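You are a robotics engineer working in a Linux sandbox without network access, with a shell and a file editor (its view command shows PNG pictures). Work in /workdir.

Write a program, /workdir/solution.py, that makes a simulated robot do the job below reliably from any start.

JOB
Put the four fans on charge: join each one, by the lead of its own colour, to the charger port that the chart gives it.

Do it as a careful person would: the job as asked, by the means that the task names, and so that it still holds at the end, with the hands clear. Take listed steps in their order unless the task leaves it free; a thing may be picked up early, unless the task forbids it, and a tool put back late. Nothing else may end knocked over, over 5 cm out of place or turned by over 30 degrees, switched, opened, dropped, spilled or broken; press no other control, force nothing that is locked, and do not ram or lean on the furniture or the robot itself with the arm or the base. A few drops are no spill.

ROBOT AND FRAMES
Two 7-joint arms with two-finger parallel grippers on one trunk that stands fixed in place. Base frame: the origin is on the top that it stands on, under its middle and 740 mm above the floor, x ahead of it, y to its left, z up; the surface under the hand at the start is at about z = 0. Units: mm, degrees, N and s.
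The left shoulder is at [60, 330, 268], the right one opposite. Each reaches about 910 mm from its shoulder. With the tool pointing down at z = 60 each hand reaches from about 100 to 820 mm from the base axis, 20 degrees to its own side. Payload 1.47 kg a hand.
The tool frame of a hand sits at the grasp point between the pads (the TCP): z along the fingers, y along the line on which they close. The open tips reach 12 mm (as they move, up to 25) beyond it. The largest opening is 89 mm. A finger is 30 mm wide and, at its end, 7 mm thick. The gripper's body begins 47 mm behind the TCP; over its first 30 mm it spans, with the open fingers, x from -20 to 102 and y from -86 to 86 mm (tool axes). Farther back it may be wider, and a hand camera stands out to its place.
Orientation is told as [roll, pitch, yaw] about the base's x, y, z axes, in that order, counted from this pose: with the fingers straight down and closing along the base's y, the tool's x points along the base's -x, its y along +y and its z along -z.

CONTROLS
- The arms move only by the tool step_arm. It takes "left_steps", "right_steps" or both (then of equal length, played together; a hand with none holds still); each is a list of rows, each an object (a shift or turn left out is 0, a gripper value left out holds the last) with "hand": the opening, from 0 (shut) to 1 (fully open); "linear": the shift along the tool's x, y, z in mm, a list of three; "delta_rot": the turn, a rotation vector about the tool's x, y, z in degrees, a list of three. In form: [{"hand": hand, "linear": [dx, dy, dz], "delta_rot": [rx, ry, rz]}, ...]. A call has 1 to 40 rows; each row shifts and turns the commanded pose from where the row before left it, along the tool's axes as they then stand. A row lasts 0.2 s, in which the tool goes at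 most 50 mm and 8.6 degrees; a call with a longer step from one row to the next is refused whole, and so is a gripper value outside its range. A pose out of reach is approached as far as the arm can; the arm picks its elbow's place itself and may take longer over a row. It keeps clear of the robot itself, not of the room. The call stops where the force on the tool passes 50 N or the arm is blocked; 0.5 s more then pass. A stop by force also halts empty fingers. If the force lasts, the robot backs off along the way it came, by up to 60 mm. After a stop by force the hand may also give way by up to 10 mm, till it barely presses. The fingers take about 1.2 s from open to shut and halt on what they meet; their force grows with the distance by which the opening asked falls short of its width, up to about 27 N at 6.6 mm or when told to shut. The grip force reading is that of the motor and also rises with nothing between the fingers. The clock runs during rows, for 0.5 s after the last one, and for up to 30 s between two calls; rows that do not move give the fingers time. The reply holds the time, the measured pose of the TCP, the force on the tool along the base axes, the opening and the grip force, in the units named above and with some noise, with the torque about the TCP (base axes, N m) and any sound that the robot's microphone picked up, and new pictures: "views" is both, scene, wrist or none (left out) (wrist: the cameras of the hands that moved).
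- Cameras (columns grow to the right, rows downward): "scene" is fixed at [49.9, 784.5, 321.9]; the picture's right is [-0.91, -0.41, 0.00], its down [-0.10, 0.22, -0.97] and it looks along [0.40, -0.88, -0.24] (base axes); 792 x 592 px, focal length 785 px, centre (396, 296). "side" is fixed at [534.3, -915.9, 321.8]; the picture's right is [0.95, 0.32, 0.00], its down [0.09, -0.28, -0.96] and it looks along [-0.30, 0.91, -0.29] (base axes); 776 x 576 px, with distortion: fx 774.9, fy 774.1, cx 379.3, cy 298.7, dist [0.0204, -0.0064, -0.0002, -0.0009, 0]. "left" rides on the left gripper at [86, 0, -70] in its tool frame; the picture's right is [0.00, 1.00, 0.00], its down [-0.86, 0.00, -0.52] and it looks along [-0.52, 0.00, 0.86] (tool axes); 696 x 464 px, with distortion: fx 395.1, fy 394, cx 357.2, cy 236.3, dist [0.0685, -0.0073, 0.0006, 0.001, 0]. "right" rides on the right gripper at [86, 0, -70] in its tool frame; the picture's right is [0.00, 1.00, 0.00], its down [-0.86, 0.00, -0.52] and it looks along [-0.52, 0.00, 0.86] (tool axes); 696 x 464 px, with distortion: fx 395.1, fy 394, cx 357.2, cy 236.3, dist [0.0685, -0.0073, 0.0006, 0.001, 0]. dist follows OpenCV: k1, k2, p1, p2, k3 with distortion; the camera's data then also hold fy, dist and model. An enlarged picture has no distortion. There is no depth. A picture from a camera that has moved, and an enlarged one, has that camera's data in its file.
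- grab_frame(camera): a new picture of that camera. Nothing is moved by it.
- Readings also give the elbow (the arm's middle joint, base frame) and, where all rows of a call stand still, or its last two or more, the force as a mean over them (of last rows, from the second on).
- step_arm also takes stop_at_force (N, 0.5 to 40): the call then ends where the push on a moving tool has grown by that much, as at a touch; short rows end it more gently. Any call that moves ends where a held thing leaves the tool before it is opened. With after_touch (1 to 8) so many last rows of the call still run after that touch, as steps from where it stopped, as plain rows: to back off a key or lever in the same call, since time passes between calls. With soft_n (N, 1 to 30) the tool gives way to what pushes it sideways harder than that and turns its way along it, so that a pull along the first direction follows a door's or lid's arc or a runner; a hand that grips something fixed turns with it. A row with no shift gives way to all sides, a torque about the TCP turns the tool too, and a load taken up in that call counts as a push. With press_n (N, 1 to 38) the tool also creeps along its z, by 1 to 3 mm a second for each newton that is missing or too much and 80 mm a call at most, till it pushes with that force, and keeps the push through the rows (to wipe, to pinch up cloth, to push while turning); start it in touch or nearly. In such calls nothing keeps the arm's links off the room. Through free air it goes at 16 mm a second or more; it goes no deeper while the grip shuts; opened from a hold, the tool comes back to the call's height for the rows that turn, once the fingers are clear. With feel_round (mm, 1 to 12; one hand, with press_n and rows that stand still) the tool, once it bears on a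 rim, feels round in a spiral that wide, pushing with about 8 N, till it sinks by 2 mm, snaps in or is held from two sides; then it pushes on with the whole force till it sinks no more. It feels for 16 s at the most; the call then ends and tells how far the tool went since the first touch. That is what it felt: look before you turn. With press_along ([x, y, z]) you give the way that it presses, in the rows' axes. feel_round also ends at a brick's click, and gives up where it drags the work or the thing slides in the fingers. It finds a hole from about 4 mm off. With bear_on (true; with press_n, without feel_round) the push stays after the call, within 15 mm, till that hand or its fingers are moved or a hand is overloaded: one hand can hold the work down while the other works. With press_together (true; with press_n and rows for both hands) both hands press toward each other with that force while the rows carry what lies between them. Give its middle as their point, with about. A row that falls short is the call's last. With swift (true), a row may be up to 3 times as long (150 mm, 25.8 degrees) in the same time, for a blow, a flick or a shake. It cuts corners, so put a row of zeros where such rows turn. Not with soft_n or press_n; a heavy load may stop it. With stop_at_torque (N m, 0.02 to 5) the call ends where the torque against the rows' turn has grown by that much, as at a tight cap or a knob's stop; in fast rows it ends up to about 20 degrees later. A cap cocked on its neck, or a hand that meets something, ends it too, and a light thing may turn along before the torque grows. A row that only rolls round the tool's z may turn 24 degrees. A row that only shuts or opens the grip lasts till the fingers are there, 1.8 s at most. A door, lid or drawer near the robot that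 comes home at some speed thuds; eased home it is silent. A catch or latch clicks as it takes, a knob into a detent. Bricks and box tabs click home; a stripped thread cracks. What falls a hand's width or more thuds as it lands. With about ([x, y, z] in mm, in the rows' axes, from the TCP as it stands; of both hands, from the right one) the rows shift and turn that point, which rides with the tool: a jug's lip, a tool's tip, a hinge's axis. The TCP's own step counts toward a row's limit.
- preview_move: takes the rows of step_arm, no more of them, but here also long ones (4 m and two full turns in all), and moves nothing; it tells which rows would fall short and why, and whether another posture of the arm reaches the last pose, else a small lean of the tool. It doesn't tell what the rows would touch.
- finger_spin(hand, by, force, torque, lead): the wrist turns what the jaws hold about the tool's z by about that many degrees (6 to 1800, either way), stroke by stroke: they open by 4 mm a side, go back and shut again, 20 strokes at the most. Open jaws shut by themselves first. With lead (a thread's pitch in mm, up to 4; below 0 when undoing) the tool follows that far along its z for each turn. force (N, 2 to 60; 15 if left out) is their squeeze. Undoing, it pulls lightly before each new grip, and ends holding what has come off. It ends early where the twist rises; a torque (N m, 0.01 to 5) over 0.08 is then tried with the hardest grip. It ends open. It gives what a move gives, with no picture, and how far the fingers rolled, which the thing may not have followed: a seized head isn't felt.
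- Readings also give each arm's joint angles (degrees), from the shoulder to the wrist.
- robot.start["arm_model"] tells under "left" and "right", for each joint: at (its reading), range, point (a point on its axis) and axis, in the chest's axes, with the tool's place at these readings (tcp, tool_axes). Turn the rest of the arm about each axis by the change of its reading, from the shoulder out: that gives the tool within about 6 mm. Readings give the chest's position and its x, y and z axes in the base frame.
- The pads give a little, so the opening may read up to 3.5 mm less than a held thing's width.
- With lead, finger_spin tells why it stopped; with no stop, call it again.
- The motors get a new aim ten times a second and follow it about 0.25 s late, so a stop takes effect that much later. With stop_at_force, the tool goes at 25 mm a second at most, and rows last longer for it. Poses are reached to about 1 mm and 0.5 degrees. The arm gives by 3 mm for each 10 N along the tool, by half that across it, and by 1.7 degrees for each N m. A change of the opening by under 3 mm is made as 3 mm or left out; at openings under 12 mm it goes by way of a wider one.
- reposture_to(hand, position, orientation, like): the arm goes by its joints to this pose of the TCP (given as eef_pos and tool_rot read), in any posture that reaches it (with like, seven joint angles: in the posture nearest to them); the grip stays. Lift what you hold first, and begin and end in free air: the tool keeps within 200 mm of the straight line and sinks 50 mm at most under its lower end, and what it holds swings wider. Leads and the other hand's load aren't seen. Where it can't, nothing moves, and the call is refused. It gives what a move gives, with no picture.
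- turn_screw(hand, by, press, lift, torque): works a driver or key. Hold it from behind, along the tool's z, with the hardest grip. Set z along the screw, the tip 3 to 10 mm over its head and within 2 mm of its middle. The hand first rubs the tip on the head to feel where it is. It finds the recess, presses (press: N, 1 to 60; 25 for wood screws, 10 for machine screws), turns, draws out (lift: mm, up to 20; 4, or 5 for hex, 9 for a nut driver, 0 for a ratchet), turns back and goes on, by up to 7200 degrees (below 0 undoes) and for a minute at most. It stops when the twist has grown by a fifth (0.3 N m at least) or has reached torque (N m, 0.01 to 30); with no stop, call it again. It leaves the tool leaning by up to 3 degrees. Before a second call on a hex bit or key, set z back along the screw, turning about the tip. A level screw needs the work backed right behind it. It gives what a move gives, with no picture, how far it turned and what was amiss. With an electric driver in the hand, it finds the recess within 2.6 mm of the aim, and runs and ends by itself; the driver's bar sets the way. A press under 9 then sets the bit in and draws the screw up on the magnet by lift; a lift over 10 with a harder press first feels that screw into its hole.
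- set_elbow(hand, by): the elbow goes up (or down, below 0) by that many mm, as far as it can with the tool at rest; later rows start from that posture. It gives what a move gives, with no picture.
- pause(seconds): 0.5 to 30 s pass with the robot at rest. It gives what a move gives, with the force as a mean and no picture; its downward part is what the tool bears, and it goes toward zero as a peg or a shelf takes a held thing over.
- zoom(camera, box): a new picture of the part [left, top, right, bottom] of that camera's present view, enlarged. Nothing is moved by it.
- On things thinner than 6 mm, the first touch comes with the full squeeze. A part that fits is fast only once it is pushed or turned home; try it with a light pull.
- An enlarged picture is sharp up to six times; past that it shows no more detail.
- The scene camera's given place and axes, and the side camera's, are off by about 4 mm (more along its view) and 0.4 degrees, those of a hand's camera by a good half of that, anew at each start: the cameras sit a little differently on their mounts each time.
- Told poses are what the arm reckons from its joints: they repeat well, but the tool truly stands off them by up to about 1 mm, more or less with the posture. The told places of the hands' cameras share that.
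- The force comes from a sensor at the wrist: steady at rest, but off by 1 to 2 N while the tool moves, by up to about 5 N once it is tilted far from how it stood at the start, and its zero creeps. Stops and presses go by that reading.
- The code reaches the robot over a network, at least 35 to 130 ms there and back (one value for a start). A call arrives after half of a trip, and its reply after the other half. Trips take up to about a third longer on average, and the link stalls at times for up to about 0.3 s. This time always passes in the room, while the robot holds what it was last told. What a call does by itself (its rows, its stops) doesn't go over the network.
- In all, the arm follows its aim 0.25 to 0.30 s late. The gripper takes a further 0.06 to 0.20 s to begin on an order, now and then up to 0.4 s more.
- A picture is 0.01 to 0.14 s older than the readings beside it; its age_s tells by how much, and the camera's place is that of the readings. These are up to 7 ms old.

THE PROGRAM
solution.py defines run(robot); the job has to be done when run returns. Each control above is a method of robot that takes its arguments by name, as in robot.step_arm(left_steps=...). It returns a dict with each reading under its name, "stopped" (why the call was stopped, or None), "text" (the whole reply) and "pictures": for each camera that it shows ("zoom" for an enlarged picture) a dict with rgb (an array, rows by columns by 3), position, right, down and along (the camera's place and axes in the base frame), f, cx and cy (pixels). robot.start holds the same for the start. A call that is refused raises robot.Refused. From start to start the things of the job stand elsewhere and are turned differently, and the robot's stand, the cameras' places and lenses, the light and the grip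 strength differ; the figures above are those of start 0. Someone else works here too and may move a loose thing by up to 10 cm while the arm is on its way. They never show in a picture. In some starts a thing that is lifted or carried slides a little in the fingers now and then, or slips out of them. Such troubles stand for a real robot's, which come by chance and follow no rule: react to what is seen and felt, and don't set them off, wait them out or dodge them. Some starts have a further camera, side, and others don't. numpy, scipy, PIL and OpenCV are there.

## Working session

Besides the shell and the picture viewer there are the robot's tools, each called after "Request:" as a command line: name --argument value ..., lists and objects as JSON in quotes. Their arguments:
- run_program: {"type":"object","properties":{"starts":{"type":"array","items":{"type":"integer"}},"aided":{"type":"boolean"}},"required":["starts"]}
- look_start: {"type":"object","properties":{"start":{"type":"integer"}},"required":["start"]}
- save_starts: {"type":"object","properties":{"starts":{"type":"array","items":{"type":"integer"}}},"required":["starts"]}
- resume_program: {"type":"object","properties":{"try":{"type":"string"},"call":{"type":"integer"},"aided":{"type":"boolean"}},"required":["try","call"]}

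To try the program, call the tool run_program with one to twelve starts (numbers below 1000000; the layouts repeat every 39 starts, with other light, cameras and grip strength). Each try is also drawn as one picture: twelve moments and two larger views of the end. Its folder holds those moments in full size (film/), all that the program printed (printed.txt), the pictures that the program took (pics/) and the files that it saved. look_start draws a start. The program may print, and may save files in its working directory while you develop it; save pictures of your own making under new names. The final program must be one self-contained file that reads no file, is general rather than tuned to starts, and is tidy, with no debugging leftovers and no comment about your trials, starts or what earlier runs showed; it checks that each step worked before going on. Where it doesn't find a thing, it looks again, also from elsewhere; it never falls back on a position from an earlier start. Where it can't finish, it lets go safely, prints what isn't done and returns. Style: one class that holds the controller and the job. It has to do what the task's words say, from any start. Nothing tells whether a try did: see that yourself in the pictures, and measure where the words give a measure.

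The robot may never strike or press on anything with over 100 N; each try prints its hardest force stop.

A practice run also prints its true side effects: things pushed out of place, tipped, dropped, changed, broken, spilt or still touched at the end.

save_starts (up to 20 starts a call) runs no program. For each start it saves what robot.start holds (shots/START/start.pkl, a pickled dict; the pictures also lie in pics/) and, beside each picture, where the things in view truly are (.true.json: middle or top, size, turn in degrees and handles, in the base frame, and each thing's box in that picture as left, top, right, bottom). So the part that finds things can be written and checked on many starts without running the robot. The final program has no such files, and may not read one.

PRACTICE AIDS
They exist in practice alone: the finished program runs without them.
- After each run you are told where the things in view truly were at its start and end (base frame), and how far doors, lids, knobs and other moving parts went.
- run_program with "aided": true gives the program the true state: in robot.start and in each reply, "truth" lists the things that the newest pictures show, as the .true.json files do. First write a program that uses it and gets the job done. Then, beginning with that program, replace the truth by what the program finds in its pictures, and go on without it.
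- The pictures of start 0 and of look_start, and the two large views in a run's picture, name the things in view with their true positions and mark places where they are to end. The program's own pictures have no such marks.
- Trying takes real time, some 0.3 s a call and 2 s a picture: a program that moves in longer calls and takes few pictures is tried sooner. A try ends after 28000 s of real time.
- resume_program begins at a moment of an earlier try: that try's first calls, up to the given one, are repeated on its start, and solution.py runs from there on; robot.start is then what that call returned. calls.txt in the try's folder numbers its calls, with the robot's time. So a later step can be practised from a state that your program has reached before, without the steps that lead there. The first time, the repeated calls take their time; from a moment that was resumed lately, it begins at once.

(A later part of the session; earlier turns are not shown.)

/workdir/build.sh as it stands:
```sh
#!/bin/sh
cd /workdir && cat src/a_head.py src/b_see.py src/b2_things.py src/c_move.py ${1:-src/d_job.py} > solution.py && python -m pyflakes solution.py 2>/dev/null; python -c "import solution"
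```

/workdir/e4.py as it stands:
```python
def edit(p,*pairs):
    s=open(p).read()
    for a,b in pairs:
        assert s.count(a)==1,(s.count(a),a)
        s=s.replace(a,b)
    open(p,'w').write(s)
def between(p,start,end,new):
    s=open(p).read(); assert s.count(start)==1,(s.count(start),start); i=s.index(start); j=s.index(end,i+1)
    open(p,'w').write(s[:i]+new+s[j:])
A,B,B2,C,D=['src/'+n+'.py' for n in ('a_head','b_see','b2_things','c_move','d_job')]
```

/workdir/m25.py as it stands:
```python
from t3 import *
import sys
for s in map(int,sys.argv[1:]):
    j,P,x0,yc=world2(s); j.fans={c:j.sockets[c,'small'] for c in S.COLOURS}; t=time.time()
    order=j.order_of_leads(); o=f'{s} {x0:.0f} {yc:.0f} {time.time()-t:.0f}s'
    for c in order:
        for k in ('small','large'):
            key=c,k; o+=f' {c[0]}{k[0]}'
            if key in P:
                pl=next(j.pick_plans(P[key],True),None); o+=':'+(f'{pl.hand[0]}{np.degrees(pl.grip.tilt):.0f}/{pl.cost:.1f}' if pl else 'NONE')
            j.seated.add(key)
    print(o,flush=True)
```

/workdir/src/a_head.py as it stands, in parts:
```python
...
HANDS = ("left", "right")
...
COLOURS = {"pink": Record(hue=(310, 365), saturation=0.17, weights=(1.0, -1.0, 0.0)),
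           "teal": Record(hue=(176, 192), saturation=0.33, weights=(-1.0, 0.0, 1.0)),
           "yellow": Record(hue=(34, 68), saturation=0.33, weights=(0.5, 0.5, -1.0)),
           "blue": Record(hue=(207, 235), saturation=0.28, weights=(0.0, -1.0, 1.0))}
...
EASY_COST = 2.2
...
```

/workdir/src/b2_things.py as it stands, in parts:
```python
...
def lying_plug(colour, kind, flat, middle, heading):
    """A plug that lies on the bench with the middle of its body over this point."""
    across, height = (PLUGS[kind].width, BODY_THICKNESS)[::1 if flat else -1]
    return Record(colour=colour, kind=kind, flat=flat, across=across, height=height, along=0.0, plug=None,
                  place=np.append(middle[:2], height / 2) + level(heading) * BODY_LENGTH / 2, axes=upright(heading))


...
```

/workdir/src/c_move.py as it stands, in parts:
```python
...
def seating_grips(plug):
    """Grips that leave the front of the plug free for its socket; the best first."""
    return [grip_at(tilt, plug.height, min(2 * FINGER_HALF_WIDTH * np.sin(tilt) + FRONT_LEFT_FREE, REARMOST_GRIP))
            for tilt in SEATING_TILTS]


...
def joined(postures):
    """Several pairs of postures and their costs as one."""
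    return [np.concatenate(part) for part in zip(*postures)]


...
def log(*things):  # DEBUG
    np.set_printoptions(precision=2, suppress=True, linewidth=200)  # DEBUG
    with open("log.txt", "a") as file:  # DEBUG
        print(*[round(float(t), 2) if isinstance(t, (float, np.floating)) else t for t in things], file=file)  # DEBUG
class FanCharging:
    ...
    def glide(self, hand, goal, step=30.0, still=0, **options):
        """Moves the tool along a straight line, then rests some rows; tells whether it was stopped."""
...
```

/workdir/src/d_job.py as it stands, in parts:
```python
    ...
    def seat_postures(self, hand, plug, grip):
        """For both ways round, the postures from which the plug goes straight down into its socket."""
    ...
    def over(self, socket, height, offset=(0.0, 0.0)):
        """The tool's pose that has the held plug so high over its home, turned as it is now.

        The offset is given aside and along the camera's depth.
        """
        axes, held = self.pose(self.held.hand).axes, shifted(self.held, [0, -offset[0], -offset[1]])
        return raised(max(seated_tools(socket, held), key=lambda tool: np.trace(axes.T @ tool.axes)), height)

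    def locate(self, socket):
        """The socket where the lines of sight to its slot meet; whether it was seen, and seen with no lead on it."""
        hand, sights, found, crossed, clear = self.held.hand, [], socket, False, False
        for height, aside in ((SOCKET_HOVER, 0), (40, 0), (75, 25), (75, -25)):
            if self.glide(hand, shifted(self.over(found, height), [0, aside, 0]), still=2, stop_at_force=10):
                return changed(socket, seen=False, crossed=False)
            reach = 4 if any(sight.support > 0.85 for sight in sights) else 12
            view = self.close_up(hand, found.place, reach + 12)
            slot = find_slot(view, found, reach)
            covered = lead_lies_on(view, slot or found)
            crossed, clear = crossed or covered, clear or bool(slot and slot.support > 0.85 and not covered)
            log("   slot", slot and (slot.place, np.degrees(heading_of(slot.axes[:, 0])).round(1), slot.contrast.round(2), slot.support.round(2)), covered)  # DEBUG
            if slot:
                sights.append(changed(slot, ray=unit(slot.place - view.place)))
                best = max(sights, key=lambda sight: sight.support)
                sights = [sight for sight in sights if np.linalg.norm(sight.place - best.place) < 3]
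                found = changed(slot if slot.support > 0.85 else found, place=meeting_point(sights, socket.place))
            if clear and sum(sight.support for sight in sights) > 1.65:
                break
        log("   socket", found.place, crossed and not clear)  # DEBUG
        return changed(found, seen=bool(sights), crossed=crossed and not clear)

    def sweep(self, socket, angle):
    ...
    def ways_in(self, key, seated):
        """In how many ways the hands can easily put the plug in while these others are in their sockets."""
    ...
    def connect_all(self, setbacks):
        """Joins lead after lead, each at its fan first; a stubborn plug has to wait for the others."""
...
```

```bash
cd /workdir && kill -- -$(cat /tmp/bash_jobs.1000/77ec7319248b/pid) 2>/dev/null; cat > /tmp/ed.py <<'E'
from e4 import *
between(D,'''    def ways_in(self, key, seated):''','''    def connect_all(self, setbacks):''','''    def ways_in(self, key, seated):
        """How many hands can easily put the plug in while these others are in their sockets."""
        self.seated, before = seated, self.seated
        plug = lying_plug(*key, True, np.zeros(3), 0.0)
        count = sum(any((joined(self.seat_postures(hand, plug, grip))[1] < EASY_COST).any() for grip in seating_grips(plug))
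                    for hand in HANDS)
        self.seated = before
        return count

    def order_of_leads(self):
        """The colours in their order: first those that the other plugs would hem in, then the inner fans."""
        middle = np.mean([fan.place for fan in self.fans.values()], 0)
        hemmed_in = {key[0] for key in self.sockets
                     if (count := self.ways_in(key, set(self.sockets) - {key})) < len(HANDS) and count < self.ways_in(key, set())}
        return sorted(COLOURS, key=lambda colour: (colour not in hemmed_in, np.linalg.norm(self.fans[colour].place - middle)))

''')
E
PYTHONPATH=. python /tmp/ed.py && ./build.sh; grep -A12 "== ('pink', 'large')" runs/016_start{0,1,2,3,8,11,23}/log.txt | grep "   plan" | cut -c1-150 | sed 's/  */ /g'; (python m25.py 1 9 23 21 > v/a.txt & python m25.py 5 13 16 20 > v/b.txt; wait); sort -n v/a.txt v/b.txt
```

```text
runs/016_start0/log.txt- plan left 27.0 1.68 [ 137. -62. -100. 140. -34. 109. -136.] [127. -30. -51. 147. -58. 63. -68.]
runs/016_start1/log.txt- plan left 27.0 3.58 [ 62. 23. -56. 141. -33. 69. 146.] [119. -62. -46. 162. -67. 83. -69.]
runs/016_start3/log.txt- plan left 27.0 3.56 [ 112. -83. -92. 138. -61. 142. -150.] [119. -62. -46. 163. -67. 83. -69.]
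runs/016_start8/log.txt- plan left 27.0 1.53 [ 118. -75. -95. 141. -47. 128. -139.] [136. -37. -58. 146. -64. 70. -65.]
runs/016_start11/log.txt- plan left 27.0 1.39 [ 128. -46. -101. 147. -24. 97. -143.] [135. -35. -57. 146. -62. 68. -65.]
runs/016_start23/log.txt- plan left 35.0 0.84 [ 70. -58. -85. 154. -50. 115. -158.] False
runs/016_start23/log.txt- plan left 45.0 4.93 [ 78. 72. -91. 154. 34. 74. 97.] [ 101. 73. -129. 165. 68. 124. 28.]
1 432 50 4s ps:l32/1.3 pl:l27/1.0 ts:l27/1.2 tl:l27/1.1 ys:r27/1.3 yl:r27/1.2 bs:r27/1.3 bl:r27/1.0
5 382 -100 4s ps:l32/1.4 pl:l27/0.9 ts:l27/1.4 tl:l27/1.4 ys:r32/1.3 yl:r27/1.1 bs:r32/1.2 bl:r27/0.9
9 432 100 4s ps:l32/1.5 pl:l27/1.0 ts:l32/1.3 tl:l27/0.8 ys:r27/1.5 yl:r27/1.5 bs:r32/1.3 bl:r27/1.0
13 382 0 4s ts:l27/1.5 tl:l32/1.3 ys:r27/1.4 yl:r27/1.2 ps:l32/1.2 pl:l27/2.1 bs:r32/1.3 bl:r27/1.1
16 282 -50 4s ps:l32/1.2 pl:l27/0.9 ts:l38/1.8 tl:l27/1.0 ys:l38/3.1 yl:r38/2.6 bs:r32/1.2 bl:r27/1.1
20 432 0 2s ts:l27/1.2 tl:l27/1.3 ys:r38/1.9 yl:r38/2.0 ps:l32/1.3 pl:l32/2.3 bs:r27/1.2 bl:r27/1.0
21 332 50 4s ps:NONE pl:NONE ts:l38/1.9 tl:NONE ys:r27/1.7 yl:r27/1.5 bs:r32/1.5 bl:r27/1.5
23 432 150 4s ps:l32/1.5 pl:l27/0.9 ts:NONE tl:l38/1.4 ys:r27/1.5 yl:r27/1.3 bs:r27/1.5 bl:r32/1.5
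```

```bash
cd /workdir && cat > /tmp/ed.py <<'E'
from e4 import *
edit(D,('''        log("   socket", found.place, crossed and not clear)  # DEBUG
''','''        log("   socket", found.place, crossed and not clear)  # DEBUG
        self.glide(hand, self.over(found, 40), stop_at_force=10)
'''))
E
PYTHONPATH=. python /tmp/ed.py && ./build.sh
```

```text
(no output)
```

Request:
run_program --starts '[2,3,5,6,8,10,16,18,21,22,23,24]' --aided true

```text
start 2: the program ran to its end; ended at 874 s after 583 calls; force stops 0; side effects: none; picture: runs/017_start2/film.png
truly, at the start (base frame, mm): pink charging lead middle [281.0, 445.0, 2.0]; large pink plug middle [152.0, 417.0, 5.0], turned -67.0 degrees; small pink plug middle [171.0, 373.0, 5.0], turned -67.0 degrees; teal charging lead middle [267.0, 325.0, 2.0]; large teal plug middle [146.0, 270.0, 5.0], turned -55.0 degrees; small teal plug middle [175.0, 231.0, 5.0], turned -55.0 degrees; yellow charging lead middle [239.0, -70.0, 14.0]; large yellow plug middle [123.0, -127.0, 5.0], turned -54.0 degrees; small yellow plug middle [152.0, -165.0, 5.0], turned -54.0 degrees; blue charging lead middle [492.0, -275.0, 2.0]; large blue plug middle [364.0, -237.0, 5.0], turned -96.0 degrees; small blue plug middle [361.0, -285.0, 5.0], turned -96.0 degrees; pink hand fan middle [442.0, 209.0, 31.0], turned -90.0 degrees; teal hand fan middle [442.0, 103.0, 31.0], turned -90.0 degrees; blue hand fan middle [442.0, -109.0, 31.0], turned -90.0 degrees; yellow hand fan middle [442.0, -3.0, 31.0], turned -90.0 degrees
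truly, at the end (base frame, mm): pink charging lead middle [387.0, 102.0, 62.0]; large pink plug middle [273.0, 104.0, 45.0], turned 90.0 degrees; small pink plug middle [432.0, 209.0, 58.0], turned 91.0 degrees; teal charging lead middle [353.0, 140.0, 56.0]; large teal plug middle [272.0, 140.0, 45.0], turned 90.0 degrees; small teal plug middle [432.0, 103.0, 58.0], turned -88.0 degrees; yellow charging lead middle [346.0, 50.0, 52.0]; large yellow plug middle [273.0, -40.0, 45.0], turned -90.0 degrees; small yellow plug middle [432.0, -3.0, 58.0], turned -88.0 degrees; blue charging lead middle [379.0, -10.0, 65.0]; large blue plug middle [271.0, 32.0, 45.0], turned 90.0 degrees; small blue plug middle [431.0, -109.0, 58.0], turned 90.0 degrees
All four fans are on charge.
[('bl', ['no hand can take it where it lies'])]

start 3: the program ran to its end; ended at 1404 s after 972 calls; force stops 0; side effects: none; picture: runs/017_start3/film.png
truly, at the start (base frame, mm): pink charging lead middle [349.0, 504.0, 2.0]; large pink plug middle [217.0, 487.0, 5.0], turned -72.0 degrees; small pink plug middle [233.0, 441.0, 5.0], turned -72.0 degrees; teal charging lead middle [343.0, 351.0, 2.0]; large teal plug middle [211.0, 335.0, 5.0], turned -73.0 degrees; small teal plug middle [227.0, 290.0, 5.0], turned -73.0 degrees; yellow charging lead middle [499.0, -245.0, 2.0]; large yellow plug middle [366.0, -239.0, 5.0], turned -82.0 degrees; small yellow plug middle [374.0, -287.0, 5.0], turned -82.0 degrees; blue charging lead middle [260.0, -259.0, 2.0]; large blue plug middle [146.0, -191.0, 5.0], turned -111.0 degrees; small blue plug middle [131.0, -236.0, 5.0], turned -111.0 degrees; blue hand fan middle [442.0, -109.0, 31.0], turned -90.0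 degrees; yellow hand fan middle [442.0, -3.0, 31.0], turned -90.0 degrees; pink hand fan middle [442.0, 209.0, 31.0], turned -90.0 degrees; teal hand fan middle [442.0, 103.0, 31.0], turned -90.0 degrees
truly, at the end (base frame, mm): pink charging lead middle [380.0, 93.0, 61.0]; large pink plug middle [272.0, 104.0, 45.0], turned 90.0 degrees; small pink plug middle [431.0, 208.0, 58.0], turned 91.0 degrees; teal charging lead middle [384.0, 165.0, 67.0]; large teal plug middle [273.0, 140.0, 45.0], turned 90.0 degrees; small teal plug middle [431.0, 103.0, 58.0], turned -90.0 degrees; yellow charging lead middle [407.0, -46.0, 52.0]; large yellow plug middle [272.0, -40.0, 45.0], turned 90.0 degrees; small yellow plug middle [430.0, -3.0, 58.0], turned -90.0 degrees; blue charging lead middle [368.0, -34.0, 57.0]; large blue plug middle [272.0, 32.0, 45.0], turned 89.0 degrees; small blue plug middle [431.0, -110.0, 58.0], turned -91.0 degrees
All four fans are on charge.
[('ys', ['it did not find its way in', 'something lay on its socket'])]

start 5: the program ran to its end; ended at 970 s after 663 calls; force stops 0; side effects: none; picture: runs/017_start5/film.png
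truly, at the start (base frame, mm): pink charging lead middle [424.0, 292.0, 3.0]; large pink plug middle [295.0, 322.0, 5.0], turned -94.0 degrees; small pink plug middle [294.0, 275.0, 5.0], turned -87.0 degrees; teal charging lead middle [364.0, 227.0, 2.0]; large teal plug middle [236.0, 188.0, 5.0], turned -63.0 degrees; small teal plug middle [261.0, 147.0, 5.0], turned -63.0 degrees; yellow charging lead middle [330.0, -389.0, 3.0]; large yellow plug middle [220.0, -322.0, 5.0], turned -107.0 degrees; small yellow plug middle [198.0, -365.0, 5.0], turned -105.0 degrees; blue charging lead middle [331.0, -438.0, 3.0]; large blue plug middle [196.0, -450.0, 5.0], turned -80.0 degrees; small blue plug middle [217.0, -494.0, 5.0], turned -76.0 degrees; pink hand fan middle [392.0, 59.0, 31.0], turned -90.0 degrees; port chart middle [612.0, -125.0, 133.0], turned -91.0 degrees; teal hand fan middle [392.0, -47.0, 31.0], turned -90.0 degrees; yellow hand fan middle [392.0, -153.0, 31.0], turned -90.0 degrees
truly, at the end (base frame, mm): pink charging lead middle [332.0, -52.0, 61.0]; large pink plug middle [222.0, -46.0, 45.0], turned 92.0 degrees; small pink plug middle [381.0, 59.0, 58.0], turned 90.0 degrees; teal charging lead middle [344.0, 12.0, 73.0]; large teal plug middle [222.0, -10.0, 46.0], turned 90.0 degrees; small teal plug middle [382.0, -47.0, 58.0], turned -86.0 degrees; yellow charging lead middle [315.0, -182.0, 45.0]; large yellow plug middle [222.0, -189.0, 45.0], turned -90.0 degrees; small yellow plug middle [381.0, -153.0, 58.0], turned 89.0 degrees; blue charging lead middle [296.0, -172.0, 50.0]; large blue plug middle [221.0, -118.0, 45.0], turned 89.0 degrees; small blue plug middle [380.0, -259.0, 58.0], turned 91.0 degrees; blue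 hand fan middle [390.0, -259.0, 31.0], turned -90.0 degrees
All four fans are on charge.
[('yl', ['its socket could not be reached']), ('bl', ['no hand can take it where it lies'])]

start 6: the program ran to its end; ended at 1601 s after 1125 calls; force stops 0; side effects: cr yellow lead a is still touched; picture: runs/017_start6/film.png
truly, at the start (base frame, mm): pink charging lead middle [301.0, 536.0, 2.0]; large pink plug middle [178.0, 486.0, 5.0], turned -57.0 degrees; small pink plug middle [205.0, 446.0, 5.0], turned -57.0 degrees; teal charging lead middle [384.0, 307.0, 2.0]; large teal plug middle [255.0, 340.0, 5.0], turned -94.0 degrees; small teal plug middle [253.0, 292.0, 5.0], turned -94.0 degrees; yellow charging lead middle [304.0, -313.0, 3.0]; large yellow plug middle [192.0, -241.0, 5.0], turned -108.0 degrees; small yellow plug middle [176.0, -287.0, 5.0], turned -110.0 degrees; blue charging lead middle [304.0, -320.0, 3.0]; large blue plug middle [178.0, -346.0, 5.0], turned -78.0 degrees; small blue plug middle [190.0, -389.0, 5.0], turned -73.0 degrees; blue hand fan middle [442.0, -109.0, 31.0], turned -90.0 degrees; yellow hand fan middle [442.0, -3.0, 31.0], turned -90.0 degrees; pink hand fan middle [442.0, 209.0, 31.0], turned -90.0 degrees; teal hand fan middle [442.0, 103.0, 31.0], turned -90.0 degrees
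truly, at the end (base frame, mm): pink charging lead middle [352.0, 102.0, 68.0]; large pink plug middle [272.0, 104.0, 45.0], turned 90.0 degrees; small pink plug middle [432.0, 209.0, 59.0], turned 91.0 degrees; teal charging lead middle [384.0, 307.0, 2.0]; large teal plug middle [255.0, 340.0, 5.0], turned -94.0 degrees; small teal plug middle [253.0, 292.0, 5.0], turned -94.0 degrees; yellow charging lead middle [347.0, -32.0, 57.0]; large yellow plug middle [274.0, -39.0, 86.0], turned 90.0 degrees; small yellow plug middle [430.0, -4.0, 58.0], turned -93.0 degrees; blue charging lead middle [320.0, -80.0, 14.0]; large blue plug middle [302.0, -208.0, 5.0], turned -10.0 degrees; small blue plug middle [319.0, -208.0, 5.0], turned 2.0 degrees; yellow hand fan middle [440.0, -3.0, 31.0], turned -90.0 degrees; blue hand fan middle [441.0, -109.0, 31.0], turned -90.0 degrees; teal hand fan middle [442.0, 103.0, 31.0], turned -90.0 degrees; pink hand fan middle [441.0, 209.0, 31.0], turned -90.0 degrees
TIMEOUT [('tl', False, []), ('ts', False, []), ('yl', False, ['something lay on i', 'it did not find it']), ('bl', False, []), ('bs', False, [])]

start 8: the program ran to its end; ended at 699 s after 510 calls; force stops 0; side effects: none; picture: runs/017_start8/film.png
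truly, at the start (base frame, mm): pink charging lead middle [291.0, 273.0, 2.0]; large pink plug middle [187.0, 355.0, 5.0], turned -118.0 degrees; small pink plug middle [166.0, 312.0, 5.0], turned -118.0 degrees; teal charging lead middle [378.0, 128.0, 19.0]; large teal plug middle [268.0, 193.0, 5.0], turned -106.0 degrees; small teal plug middle [256.0, 146.0, 5.0], turned -106.0 degrees; yellow charging lead middle [282.0, -258.0, 2.0]; large yellow plug middle [162.0, -209.0, 5.0], turned -63.0 degrees; small yellow plug middle [185.0, -251.0, 5.0], turned -63.0 degrees; blue charging lead middle [454.0, -374.0, 2.0]; large blue plug middle [326.0, -409.0, 5.0], turned -64.0 degrees; small blue plug middle [348.0, -452.0, 5.0], turned -64.0 degrees; pink hand fan middle [442.0, 109.0, 31.0], turned -90.0 degrees; teal hand fan middle [442.0, 3.0, 31.0], turned -90.0 degrees; blue hand fan middle [442.0, -209.0, 31.0], turned -90.0 degrees; yellow hand fan middle [442.0, -103.0, 31.0], turned -90.0 degrees
truly, at the end (base frame, mm): pink charging lead middle [352.0, 113.0, 52.0]; large pink plug middle [271.0, 4.0, 45.0], turned -90.0 degrees; small pink plug middle [431.0, 110.0, 58.0], turned -90.0 degrees; teal charging lead middle [389.0, 35.0, 50.0]; large teal plug middle [271.0, 40.0, 45.0], turned 90.0 degrees; small teal plug middle [432.0, 3.0, 58.0], turned -88.0 degrees; yellow charging lead middle [334.0, -62.0, 61.0]; large yellow plug middle [271.0, -141.0, 45.0], turned 90.0 degrees; small yellow plug middle [431.0, -103.0, 58.0], turned 90.0 degrees; blue charging lead middle [367.0, -134.0, 78.0]; large blue plug middle [271.0, -68.0, 45.0], turned -91.0 degrees; small blue plug middle [431.0, -209.0, 58.0], turned 90.0 degrees
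All four fans are on charge.
[]

start 10: the program ran to its end; ended at 1601 s after 1053 calls; force stops 0; side effects: cr yellow lead a is still touched; picture: runs/017_start10/film.png
truly, at the start (base frame, mm): pink charging lead middle [228.0, 206.0, 2.0]; large pink plug middle [139.0, 191.0, 5.0], turned -123.0 degrees; small pink plug middle [114.0, 150.0, 5.0], turned -123.0 degrees; teal charging lead middle [368.0, 153.0, 2.0]; large teal plug middle [244.0, 178.0, 5.0], turned -103.0 degrees; small teal plug middle [235.0, 131.0, 5.0], turned -103.0 degrees; yellow charging lead middle [316.0, -346.0, 6.0]; large yellow plug middle [187.0, -319.0, 5.0], turned -91.0 degrees; small yellow plug middle [188.0, -367.0, 5.0], turned -91.0 degrees; blue charging lead middle [457.0, -421.0, 2.0]; large blue plug middle [327.0, -449.0, 5.0], turned -67.0 degrees; small blue plug middle [347.0, -493.0, 5.0], turned -67.0 degrees; pink hand fan middle [392.0, 59.0, 31.0], turned -90.0 degrees; teal hand fan middle [392.0, -47.0, 31.0], turned -90.0 degrees; blue hand fan middle [392.0, -259.0, 31.0], turned -90.0 degrees; yellow hand fan middle [392.0, -153.0, 31.0], turned -90.0 degrees
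truly, at the end (base frame, mm): pink charging lead middle [276.0, 26.0, 50.0]; large pink plug middle [222.0, -46.0, 45.0], turned 91.0 degrees; small pink plug middle [381.0, 59.0, 58.0], turned -89.0 degrees; teal charging lead middle [325.0, 23.0, 64.0]; large teal plug middle [222.0, -11.0, 45.0], turned 90.0 degrees; small teal plug middle [381.0, -47.0, 58.0], turned 89.0 degrees; yellow charging lead middle [307.0, -193.0, 90.0]; large yellow plug middle [220.0, -190.0, 144.0], turned -91.0 degrees; small yellow plug middle [381.0, -154.0, 58.0], turned 93.0 degrees; blue charging lead middle [313.0, -198.0, 50.0]; large blue plug middle [221.0, -117.0, 45.0], turned 90.0 degrees; small blue plug middle [390.0, -238.0, 69.0], turned 69.0 degrees; yellow hand fan middle [391.0, -154.0, 31.0], turned -90.0 degrees; blue hand fan middle [396.0, -242.0, 41.0], turned -110.0 degrees; teal hand fan middle [391.0, -47.0, 31.0], turned -90.0 degrees; pink hand fan middle [391.0, 59.0, 31.0], turned -90.0 degrees
TIMEOUT [('yl', False, ['its socket could n', 'it did not find it', 'no hand can take i', 'no hand can take i']), ('bl', True, ['something lay in t', 'it came out again'])]

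start 16: the program ran to its end; ended at 1366 s after 837 calls; force stops 0; side effects: none; picture: runs/017_start16/film.png
truly, at the start (base frame, mm): pink charging lead middle [327.0, 310.0, 2.0]; large pink plug middle [224.0, 393.0, 5.0], turned -118.0 degrees; small pink plug middle [202.0, 350.0, 5.0], turned -118.0 degrees; teal charging lead middle [275.0, 216.0, 2.0]; large teal plug middle [171.0, 282.0, 5.0], turned -128.0 degrees; small teal plug middle [143.0, 244.0, 5.0], turned -128.0 degrees; yellow charging lead middle [92.0, -207.0, 2.0]; large yellow plug middle [-38.0, -182.0, 5.0], turned -55.0 degrees; small yellow plug middle [-9.0, -221.0, 5.0], turned -55.0 degrees; blue charging lead middle [347.0, -484.0, 2.0]; large blue plug middle [236.0, -410.0, 5.0], turned -113.0 degrees; small blue plug middle [219.0, -455.0, 5.0], turned -113.0 degrees; port chart middle [515.0, -28.0, 133.0], turned -91.0 degrees; pink hand fan middle [292.0, 109.0, 31.0], turned -90.0 degrees; teal hand fan middle [292.0, 3.0, 31.0], turned -90.0 degrees; blue hand fan middle [292.0, -209.0, 31.0], turned -90.0 degrees
truly, at the end (base frame, mm): pink charging lead middle [236.0, -1.0, 55.0]; large pink plug middle [121.0, 6.0, 46.0], turned 90.0 degrees; small pink plug middle [282.0, 107.0, 59.0], turned 92.0 degrees; teal charging lead middle [243.0, 49.0, 71.0]; large teal plug middle [123.0, 40.0, 45.0], turned 90.0 degrees; small teal plug middle [280.0, 2.0, 62.0], turned 90.0 degrees; yellow charging lead middle [160.0, -123.0, 52.0]; large yellow plug middle [123.0, -140.0, 45.0], turned -90.0 degrees; small yellow plug middle [281.0, -103.0, 58.0], turned 93.0 degrees; blue charging lead middle [176.0, -140.0, 69.0]; large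 blue plug middle [121.0, -68.0, 45.0], turned 90.0 degrees; small blue plug middle [281.0, -209.0, 58.0], turned 90.0 degrees; blue hand fan middle [290.0, -209.0, 31.0], turned -90.0 degrees
All four fans are on charge.
[('yl', ['no hand can take it where it lies', 'its socket could not be reached', 'the fingers did not close on it']), ('ys', ['its socket could not be reached', 'it was not found'])]

start 18: the program ran to its end; ended at 1601 s after 1040 calls; force stops 0; side effects: cr yellow lead a is still touched; picture: runs/017_start18/film.png
truly, at the start (base frame, mm): pink charging lead middle [411.0, 407.0, 2.0]; large pink plug middle [305.0, 487.0, 5.0], turned -116.0 degrees; small pink plug middle [285.0, 443.0, 5.0], turned -116.0 degrees; teal charging lead middle [399.0, 311.0, 2.0]; large teal plug middle [272.0, 341.0, 5.0], turned -96.0 degrees; small teal plug middle [269.0, 293.0, 5.0], turned -96.0 degrees; yellow charging lead middle [472.0, -225.0, 3.0]; large yellow plug middle [337.0, -215.0, 5.0], turned -74.0 degrees; small yellow plug middle [351.0, -261.0, 5.0], turned -74.0 degrees; blue charging lead middle [394.0, -288.0, 2.0]; large blue plug middle [274.0, -344.0, 5.0], turned -54.0 degrees; small blue plug middle [302.0, -383.0, 5.0], turned -54.0 degrees; blue hand fan middle [442.0, -109.0, 31.0], turned -90.0 degrees; pink hand fan middle [442.0, 209.0, 31.0], turned -90.0 degrees; teal hand fan middle [442.0, 103.0, 31.0], turned -90.0 degrees; yellow hand fan middle [442.0, -3.0, 31.0], turned -90.0 degrees
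truly, at the end (base frame, mm): pink charging lead middle [209.0, 104.0, 32.0]; large pink plug middle [272.0, 104.0, 45.0], turned 90.0 degrees; small pink plug middle [317.0, 151.0, 16.0], turned 83.0 degrees; teal charging lead middle [363.0, 148.0, 72.0]; large teal plug middle [272.0, 140.0, 45.0], turned -90.0 degrees; small teal plug middle [431.0, 103.0, 59.0], turned 90.0 degrees; yellow charging lead middle [392.0, -15.0, 58.0]; large yellow plug middle [272.0, -40.0, 53.0], turned -90.0 degrees; small yellow plug middle [431.0, -4.0, 59.0], turned 90.0 degrees; blue charging lead middle [394.0, -288.0, 2.0]; large blue plug middle [274.0, -344.0, 5.0], turned -54.0 degrees; small blue plug middle [302.0, -383.0, 5.0], turned -54.0 degrees; blue hand fan middle [442.0, -109.0, 31.0], turned -90.0 degrees; yellow hand fan middle [441.0, -4.0, 31.0], turned -90.0 degrees; teal hand fan middle [440.0, 103.0, 31.0], turned -90.0 degrees; pink hand fan middle [440.0, 209.0, 31.0], turned -90.0 degrees
TIMEOUT [('ps', False, ['it did not find it', 'something lay on i', 'something lay in t', 'the fingers did no']), ('ts', True, ['something lay in t', 'it came out again']), ('yl', False, []), ('bl', False, []), ('bs', False, [])]

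start 21: the program ran to its end; ended at 1039 s after 672 calls; force stops 0; side effects: none; picture: runs/017_start21/film.png
truly, at the start (base frame, mm): pink charging lead middle [194.0, 424.0, 2.0]; large pink plug middle [66.0, 460.0, 5.0], turned -96.0 degrees; small pink plug middle [63.0, 413.0, 5.0], turned -96.0 degrees; teal charging lead middle [251.0, 284.0, 2.0]; large teal plug middle [153.0, 288.0, 5.0], turned -125.0 degrees; small teal plug middle [126.0, 248.0, 5.0], turned -125.0 degrees; yellow charging lead middle [158.0, -159.0, 3.0]; large yellow plug middle [36.0, -146.0, 5.0], turned -84.0 degrees; small yellow plug middle [42.0, -194.0, 5.0], turned -84.0 degrees; blue charging lead middle [250.0, -226.0, 2.0]; large blue plug middle [121.0, -198.0, 5.0], turned -92.0 degrees; small blue plug middle [121.0, -246.0, 5.0], turned -92.0 degrees; blue hand fan middle [342.0, -109.0, 31.0], turned -90.0 degrees; yellow hand fan middle [342.0, -3.0, 31.0], turned -90.0 degrees; pink hand fan middle [342.0, 209.0, 31.0], turned -90.0 degrees; teal hand fan middle [342.0, 103.0, 31.0], turned -90.0 degrees
truly, at the end (base frame, mm): pink charging lead middle [253.0, 107.0, 62.0]; large pink plug middle [172.0, 105.0, 45.0], turned 90.0 degrees; small pink plug middle [332.0, 209.0, 58.0], turned 89.0 degrees; teal charging lead middle [189.0, 127.0, 67.0]; large teal plug middle [172.0, 140.0, 45.0], turned -89.0 degrees; small teal plug middle [330.0, 104.0, 58.0], turned 89.0 degrees; yellow charging lead middle [256.0, -92.0, 60.0]; large yellow plug middle [172.0, -40.0, 45.0], turned -90.0 degrees; small yellow plug middle [331.0, -4.0, 58.0], turned -90.0 degrees; blue charging lead middle [271.0, -73.0, 67.0]; large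 blue plug middle [172.0, 32.0, 45.0], turned -89.0 degrees; small blue plug middle [329.0, -109.0, 61.0], turned 89.0 degrees; pink hand fan middle [341.0, 209.0, 31.0], turned -90.0 degrees
All four fans are on charge.
[('pl', ['no hand can take it where it lies']), ('ps', ['no hand can take it where it lies']), ('tl', ['no hand can take it where it lies', 'no hand can take it where it lies']), ('bs', ['no hand can take it where it lies'])]

start 22: the program ran to its end; ended at 696 s after 492 calls; force stops 0; side effects: none; picture: runs/017_start22/film.png
truly, at the start (base frame, mm): pink charging lead middle [284.0, 249.0, 3.0]; large pink plug middle [156.0, 285.0, 5.0], turned -95.0 degrees; small pink plug middle [153.0, 237.0, 5.0], turned -94.0 degrees; teal charging lead middle [276.0, 202.0, 3.0]; large teal plug middle [146.0, 164.0, 5.0], turned -66.0 degrees; small teal plug middle [173.0, 123.0, 5.0], turned -67.0 degrees; yellow charging lead middle [351.0, -323.0, 3.0]; large yellow plug middle [251.0, -235.0, 5.0], turned -123.0 degrees; small yellow plug middle [229.0, -276.0, 5.0], turned -115.0 degrees; blue charging lead middle [318.0, -376.0, 3.0]; large blue plug middle [186.0, -395.0, 5.0], turned -72.0 degrees; small blue plug middle [204.0, -439.0, 5.0], turned -72.0 degrees; blue hand fan middle [442.0, -209.0, 31.0], turned -90.0 degrees; pink hand fan middle [442.0, 109.0, 31.0], turned -90.0 degrees; yellow hand fan middle [442.0, -103.0, 31.0], turned -90.0 degrees; teal hand fan middle [442.0, 3.0, 31.0], turned -90.0 degrees
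truly, at the end (base frame, mm): pink charging lead middle [386.0, 69.0, 62.0]; large pink plug middle [271.0, 4.0, 45.0], turned 90.0 degrees; small pink plug middle [431.0, 109.0, 58.0], turned -91.0 degrees; teal charging lead middle [355.0, 38.0, 46.0]; large teal plug middle [271.0, 40.0, 45.0], turned 90.0 degrees; small teal plug middle [432.0, 4.0, 58.0], turned -89.0 degrees; yellow charging lead middle [341.0, -148.0, 44.0]; large yellow plug middle [273.0, -140.0, 45.0], turned 90.0 degrees; small yellow plug middle [431.0, -105.0, 59.0], turned -91.0 degrees; blue charging lead middle [310.0, -163.0, 64.0]; large blue plug middle [271.0, -68.0, 45.0], turned 91.0 degrees; small blue plug middle [432.0, -210.0, 58.0], turned 90.0 degrees
All four fans are on charge.
[('yl', ['no hand can take it where it lies'])]

start 23: the program ran to its end; ended at 1600 s after 1009 calls; force stops 0; side effects: cr blue lead c is still touched; cr blue lead is still touched; picture: runs/017_start23/film.png
truly, at the start (base frame, mm): pink charging lead middle [267.0, 438.0, 2.0]; large pink plug middle [134.0, 445.0, 5.0], turned -83.0 degrees; small pink plug middle [141.0, 398.0, 5.0], turned -83.0 degrees; teal charging lead middle [511.0, 402.0, 8.0]; large teal plug middle [398.0, 459.0, 5.0], turned -111.0 degrees; small teal plug middle [382.0, 414.0, 5.0], turned -111.0 degrees; yellow charging lead middle [244.0, -114.0, 2.0]; large yellow plug middle [108.0, -114.0, 5.0], turned -53.0 degrees; small yellow plug middle [139.0, -151.0, 5.0], turned -53.0 degrees; blue charging lead middle [407.0, -127.0, 2.0]; large blue plug middle [277.0, -86.0, 5.0], turned -81.0 degrees; small blue plug middle [285.0, -133.0, 5.0], turned -81.0 degrees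; blue hand fan middle [442.0, -9.0, 31.0], turned -90.0 degrees; yellow hand fan middle [442.0, 97.0, 31.0], turned -90.0 degrees; port chart middle [666.0, 152.0, 133.0], turned -91.0 degrees; teal hand fan middle [442.0, 203.0, 31.0], turned -90.0 degrees
truly, at the end (base frame, mm): pink charging lead middle [382.0, 193.0, 61.0]; large pink plug middle [272.0, 204.0, 45.0], turned 91.0 degrees; small pink plug middle [431.0, 308.0, 58.0], turned 90.0 degrees; teal charging lead middle [245.0, 340.0, 27.0]; large teal plug middle [272.0, 240.0, 45.0], turned 91.0 degrees; small teal plug middle [320.0, 524.0, 5.0], turned 176.0 degrees; yellow charging lead middle [396.0, 14.0, 62.0]; large yellow plug middle [272.0, 60.0, 45.0], turned 89.0 degrees; small yellow plug middle [431.0, 97.0, 58.0], turned -90.0 degrees; blue charging lead middle [411.0, -66.0, 33.0]; large blue plug middle [275.0, -85.0, 5.0], turned -77.0 degrees; small blue plug middle [389.0, -203.0, 11.0], turned -28.0 degrees; blue hand fan middle [441.0, -9.0, 31.0], turned -90.0 degrees; yellow hand fan middle [440.0, 97.0, 31.0], turned -90.0 degrees; teal hand fan middle [442.0, 203.0, 31.0], turned -90.0 degrees; pink hand fan middle [441.0, 308.0, 31.0], turned -90.0 degrees
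TIMEOUT [('tl', True, ['something lay in t', 'no hand can take i', 'it came out again']), ('ts', False, ['no hand can take i', 'it was not found', 'something lay in t', 'something lay in t']), ('bl', False, []), ('bs', False, ['something lay on i'])]

start 24: the program ran to its end; ended at 1601 s after 1070 calls; force stops 0; side effects: none; picture: runs/017_start24/film.png
truly, at the start (base frame, mm): pink charging lead middle [271.0, 363.0, 2.0]; large pink plug middle [154.0, 299.0, 5.0], turned -51.0 degrees; small pink plug middle [185.0, 263.0, 5.0], turned -51.0 degrees; teal charging lead middle [507.0, 199.0, 2.0]; large teal plug middle [379.0, 234.0, 5.0], turned -95.0 degrees; small teal plug middle [377.0, 186.0, 5.0], turned -95.0 degrees; yellow charging lead middle [362.0, -370.0, 2.0]; large yellow plug middle [228.0, -344.0, 5.0], turned -80.0 degrees; small yellow plug middle [238.0, -391.0, 5.0], turned -80.0 degrees; blue charging lead middle [393.0, -492.0, 2.0]; large blue plug middle [262.0, -476.0, 5.0], turned -87.0 degrees; small blue plug middle [266.0, -524.0, 5.0], turned -87.0 degrees; pink hand fan middle [442.0, 59.0, 31.0], turned -90.0 degrees; teal hand fan middle [442.0, -47.0, 31.0], turned -90.0 degrees; port chart middle [671.0, -100.0, 133.0], turned -90.0 degrees; yellow hand fan middle [442.0, -153.0, 31.0], turned -90.0 degrees
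truly, at the end (base frame, mm): pink charging lead middle [373.0, 171.0, 27.0]; large pink plug middle [190.0, 240.0, 5.0], turned -128.0 degrees; small pink plug middle [431.0, 60.0, 58.0], turned -90.0 degrees; teal charging lead middle [389.0, -28.0, 54.0]; large teal plug middle [272.0, -10.0, 45.0], turned 90.0 degrees; small teal plug middle [431.0, -47.0, 58.0], turned 91.0 degrees; yellow charging lead middle [344.0, -174.0, 64.0]; large yellow plug middle [272.0, -190.0, 45.0], turned 90.0 degrees; small yellow plug middle [431.0, -154.0, 59.0], turned 91.0 degrees; blue charging lead middle [304.0, -172.0, 25.0]; large blue plug middle [272.0, -118.0, 45.0], turned 90.0 degrees; small blue plug middle [305.0, -376.0, 8.0], turned 9.0 degrees; pink hand fan middle [441.0, 60.0, 31.0], turned -90.0 degrees; teal hand fan middle [441.0, -47.0, 31.0], turned -90.0 degrees; blue hand fan middle [440.0, -259.0, 31.0], turned -90.0 degrees
TIMEOUT [('pl', False, ['its socket could n', 'its socket could n']), ('ps', True, ['it was not found', 'it came out again']), ('bs', False, ['it did not find it', 'something lay on i', 'no hand can take i', 'no hand can take i'])]
```

```bash
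cd /workdir; cat > sm.py <<'E'
import re,glob,sys
for d in sorted(glob.glob(f'runs/{sys.argv[1]}_*'),key=lambda d:int(d.split('start')[1])):
    o=d.split('start')[1]+':'; 
    for l in open(d+'/log.txt'):
        if l.startswith('=='): o+=f" |{''.join(x[0] for x in re.findall(chr(39)+r'(\w+)'+chr(39),l))}@{float(l.split()[-2]):.0f} "
        if l.startswith('   pushed'): o+='S' if ' True ' in l else 'H' if float(re.sub(r'\[.*?\]','',l).split()[4])>20 else '.'
        if l.startswith('   sweep'): o+='~'
        if l.startswith('   lay '): o+='L'
        if l.startswith('   LOST'): o+='!'
        if l.startswith('   astray'): o+='a'
        if l.startswith('   touch'): o+='t'
        if l.startswith('   pieces'): o+='c'
        if 'pop' in l: o+='P'
    print(o)
E
python sm.py 017; grep "^==" runs/017_start8/log.txt
```

```text
2: |ps@44 t..S |pl@158 tS |ys@253 t..S |yl@357 t....S |ts@473 tS |tl@561 tS |bs@639 tS |bl@712 tL |bl@774 tS
3: |ps@28 t.S |pl@116 tS |ts@190 tS |tl@258 t.S |ys@351 t...H.......L |ys@629 tH~~.H~~...H~~.HL |ys@1013 t..S |yl@1122 tS |bs@1196 tS |bl@1271 t..S
5: |ps@46 tS |pl@121 tS |ys@194 t.S |yl@279 taaaL |yl@352 tS |ts@453 tS |tl@527 tH~~.H~~.S |bs@754 tS |bl@826 tL |bl@885 tS
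6: |ps@44 tS |pl@122 tS |ys@196 tS |yl@270 tHHH~~HH.H.H~~HHH~~HHHH..HL |yl@876 tHHHH.HH~~H~~...........L |yl@1402 tHHH.H~~
8: |ys@34 tS |yl@110 t.~~S |ts@225 t..S |tl@323 tS |ps@385 tS |pl@456 tS |bs@523 tS |bl@604 tS
10: |ps@37 tS |pl@138 tS |ys@246 tS |yl@320 taaaL |yl@396 tH..H....HH.L |yl@701 tL |yl@785 tL |ts@839 tS |tl@904 tS |bs@978 t....S |bl@1117 ttL |bl@1184 tS |yl@1248 t.~~.~~.
16: |ps@48 t.S |pl@145 tS |ts@218 t.~~S |tl@359 tS |ys@432 ataaaL |ys@566 ctL |ys@748 tS |yl@821 ctL |yl@888 taaL |yl@958 tttctL |yl@1097 t~~S |bs@1205 tS |bl@1269 tS
18: |ps@29 t.H~~.H~~.H~~...H.....H.L |ps@525 tH~~H~~.H~~HL |ps@846 tttcttL |ps@1004 ttL |pl@1090 t..S |ts@1198 tttL |ts@1290 tS |tl@1363 t..S |ys@1463 tS |yl@1542 t
21: |ps@50 cttL |ps@153 tS |pl@220 ctL |pl@288 tS |ts@356 tS |tl@438 ctL |tl@494 tL |tl@554 tS |ys@621 tS |yl@694 tS |bs@758 tL |bs@814 t~~S |bl@939 tS
22: |ts@42 tS |tl@122 tS |ys@193 tS |yl@255 tL |yl@298 tS |bs@369 t.S |bl@460 tS |ps@530 tS |pl@610 tS
23: |ps@68 tS |pl@141 tS |ys@217 tH..S |yl@357 tS |ts@426 tL |ts@495 ctttL |ts@690 tttL |ts@766 tttL |tl@841 tttcttL |tl@977 tL |tl@1026 tS |bs@1084 tH~~H~~.H~~HL |bs@1453 tL
24: |ts@47 tS |tl@122 tS |ys@196 t..S |yl@296 t..S |bs@388 t...........L |bs@630 t.H~~.H~~...H~~.HL |bs@1009 tL |bs@1071 tctL |bl@1164 tS |ps@1231 c |ps@1334 tS |pl@1412 tL |pl@1468 tL |pl@1557 
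== ('yellow', 'small') 25 34.3 14.18
== ('yellow', 'large') 75 110.1 20.44
== ('teal', 'small') 153 225.3 26.43
== ('teal', 'large') 225 322.6 35.87
== ('pink', 'small') 270 384.6 40.66
== ('pink', 'large') 323 455.5 48.82
== ('blue', 'small') 375 522.9 56.12
== ('blue', 'large') 429 604.3 64.8
```

```bash
cd /workdir && cat > kl.sh <<'E'
#!/bin/sh
# usage: kl.sh run_start from_call to_call [extra-grep-v]
awk -v a=$2 -v b=$3 '/^==/{t=$(NF-1)} t>=a && t<=b' runs/$1/log.txt | grep -v "^      pic\|^      at\|   seen\|stopped in row .* the force on the tool changed${4:+\|$4}" | sed 's/np.float64//g;s/np.float32//g;s/array//g;s/  */ /g' | cut -c1-170 | uniq
E
chmod +x kl.sh; ./kl.sh 017_start6 270 271 | head -120
```

```text
(no output)
```

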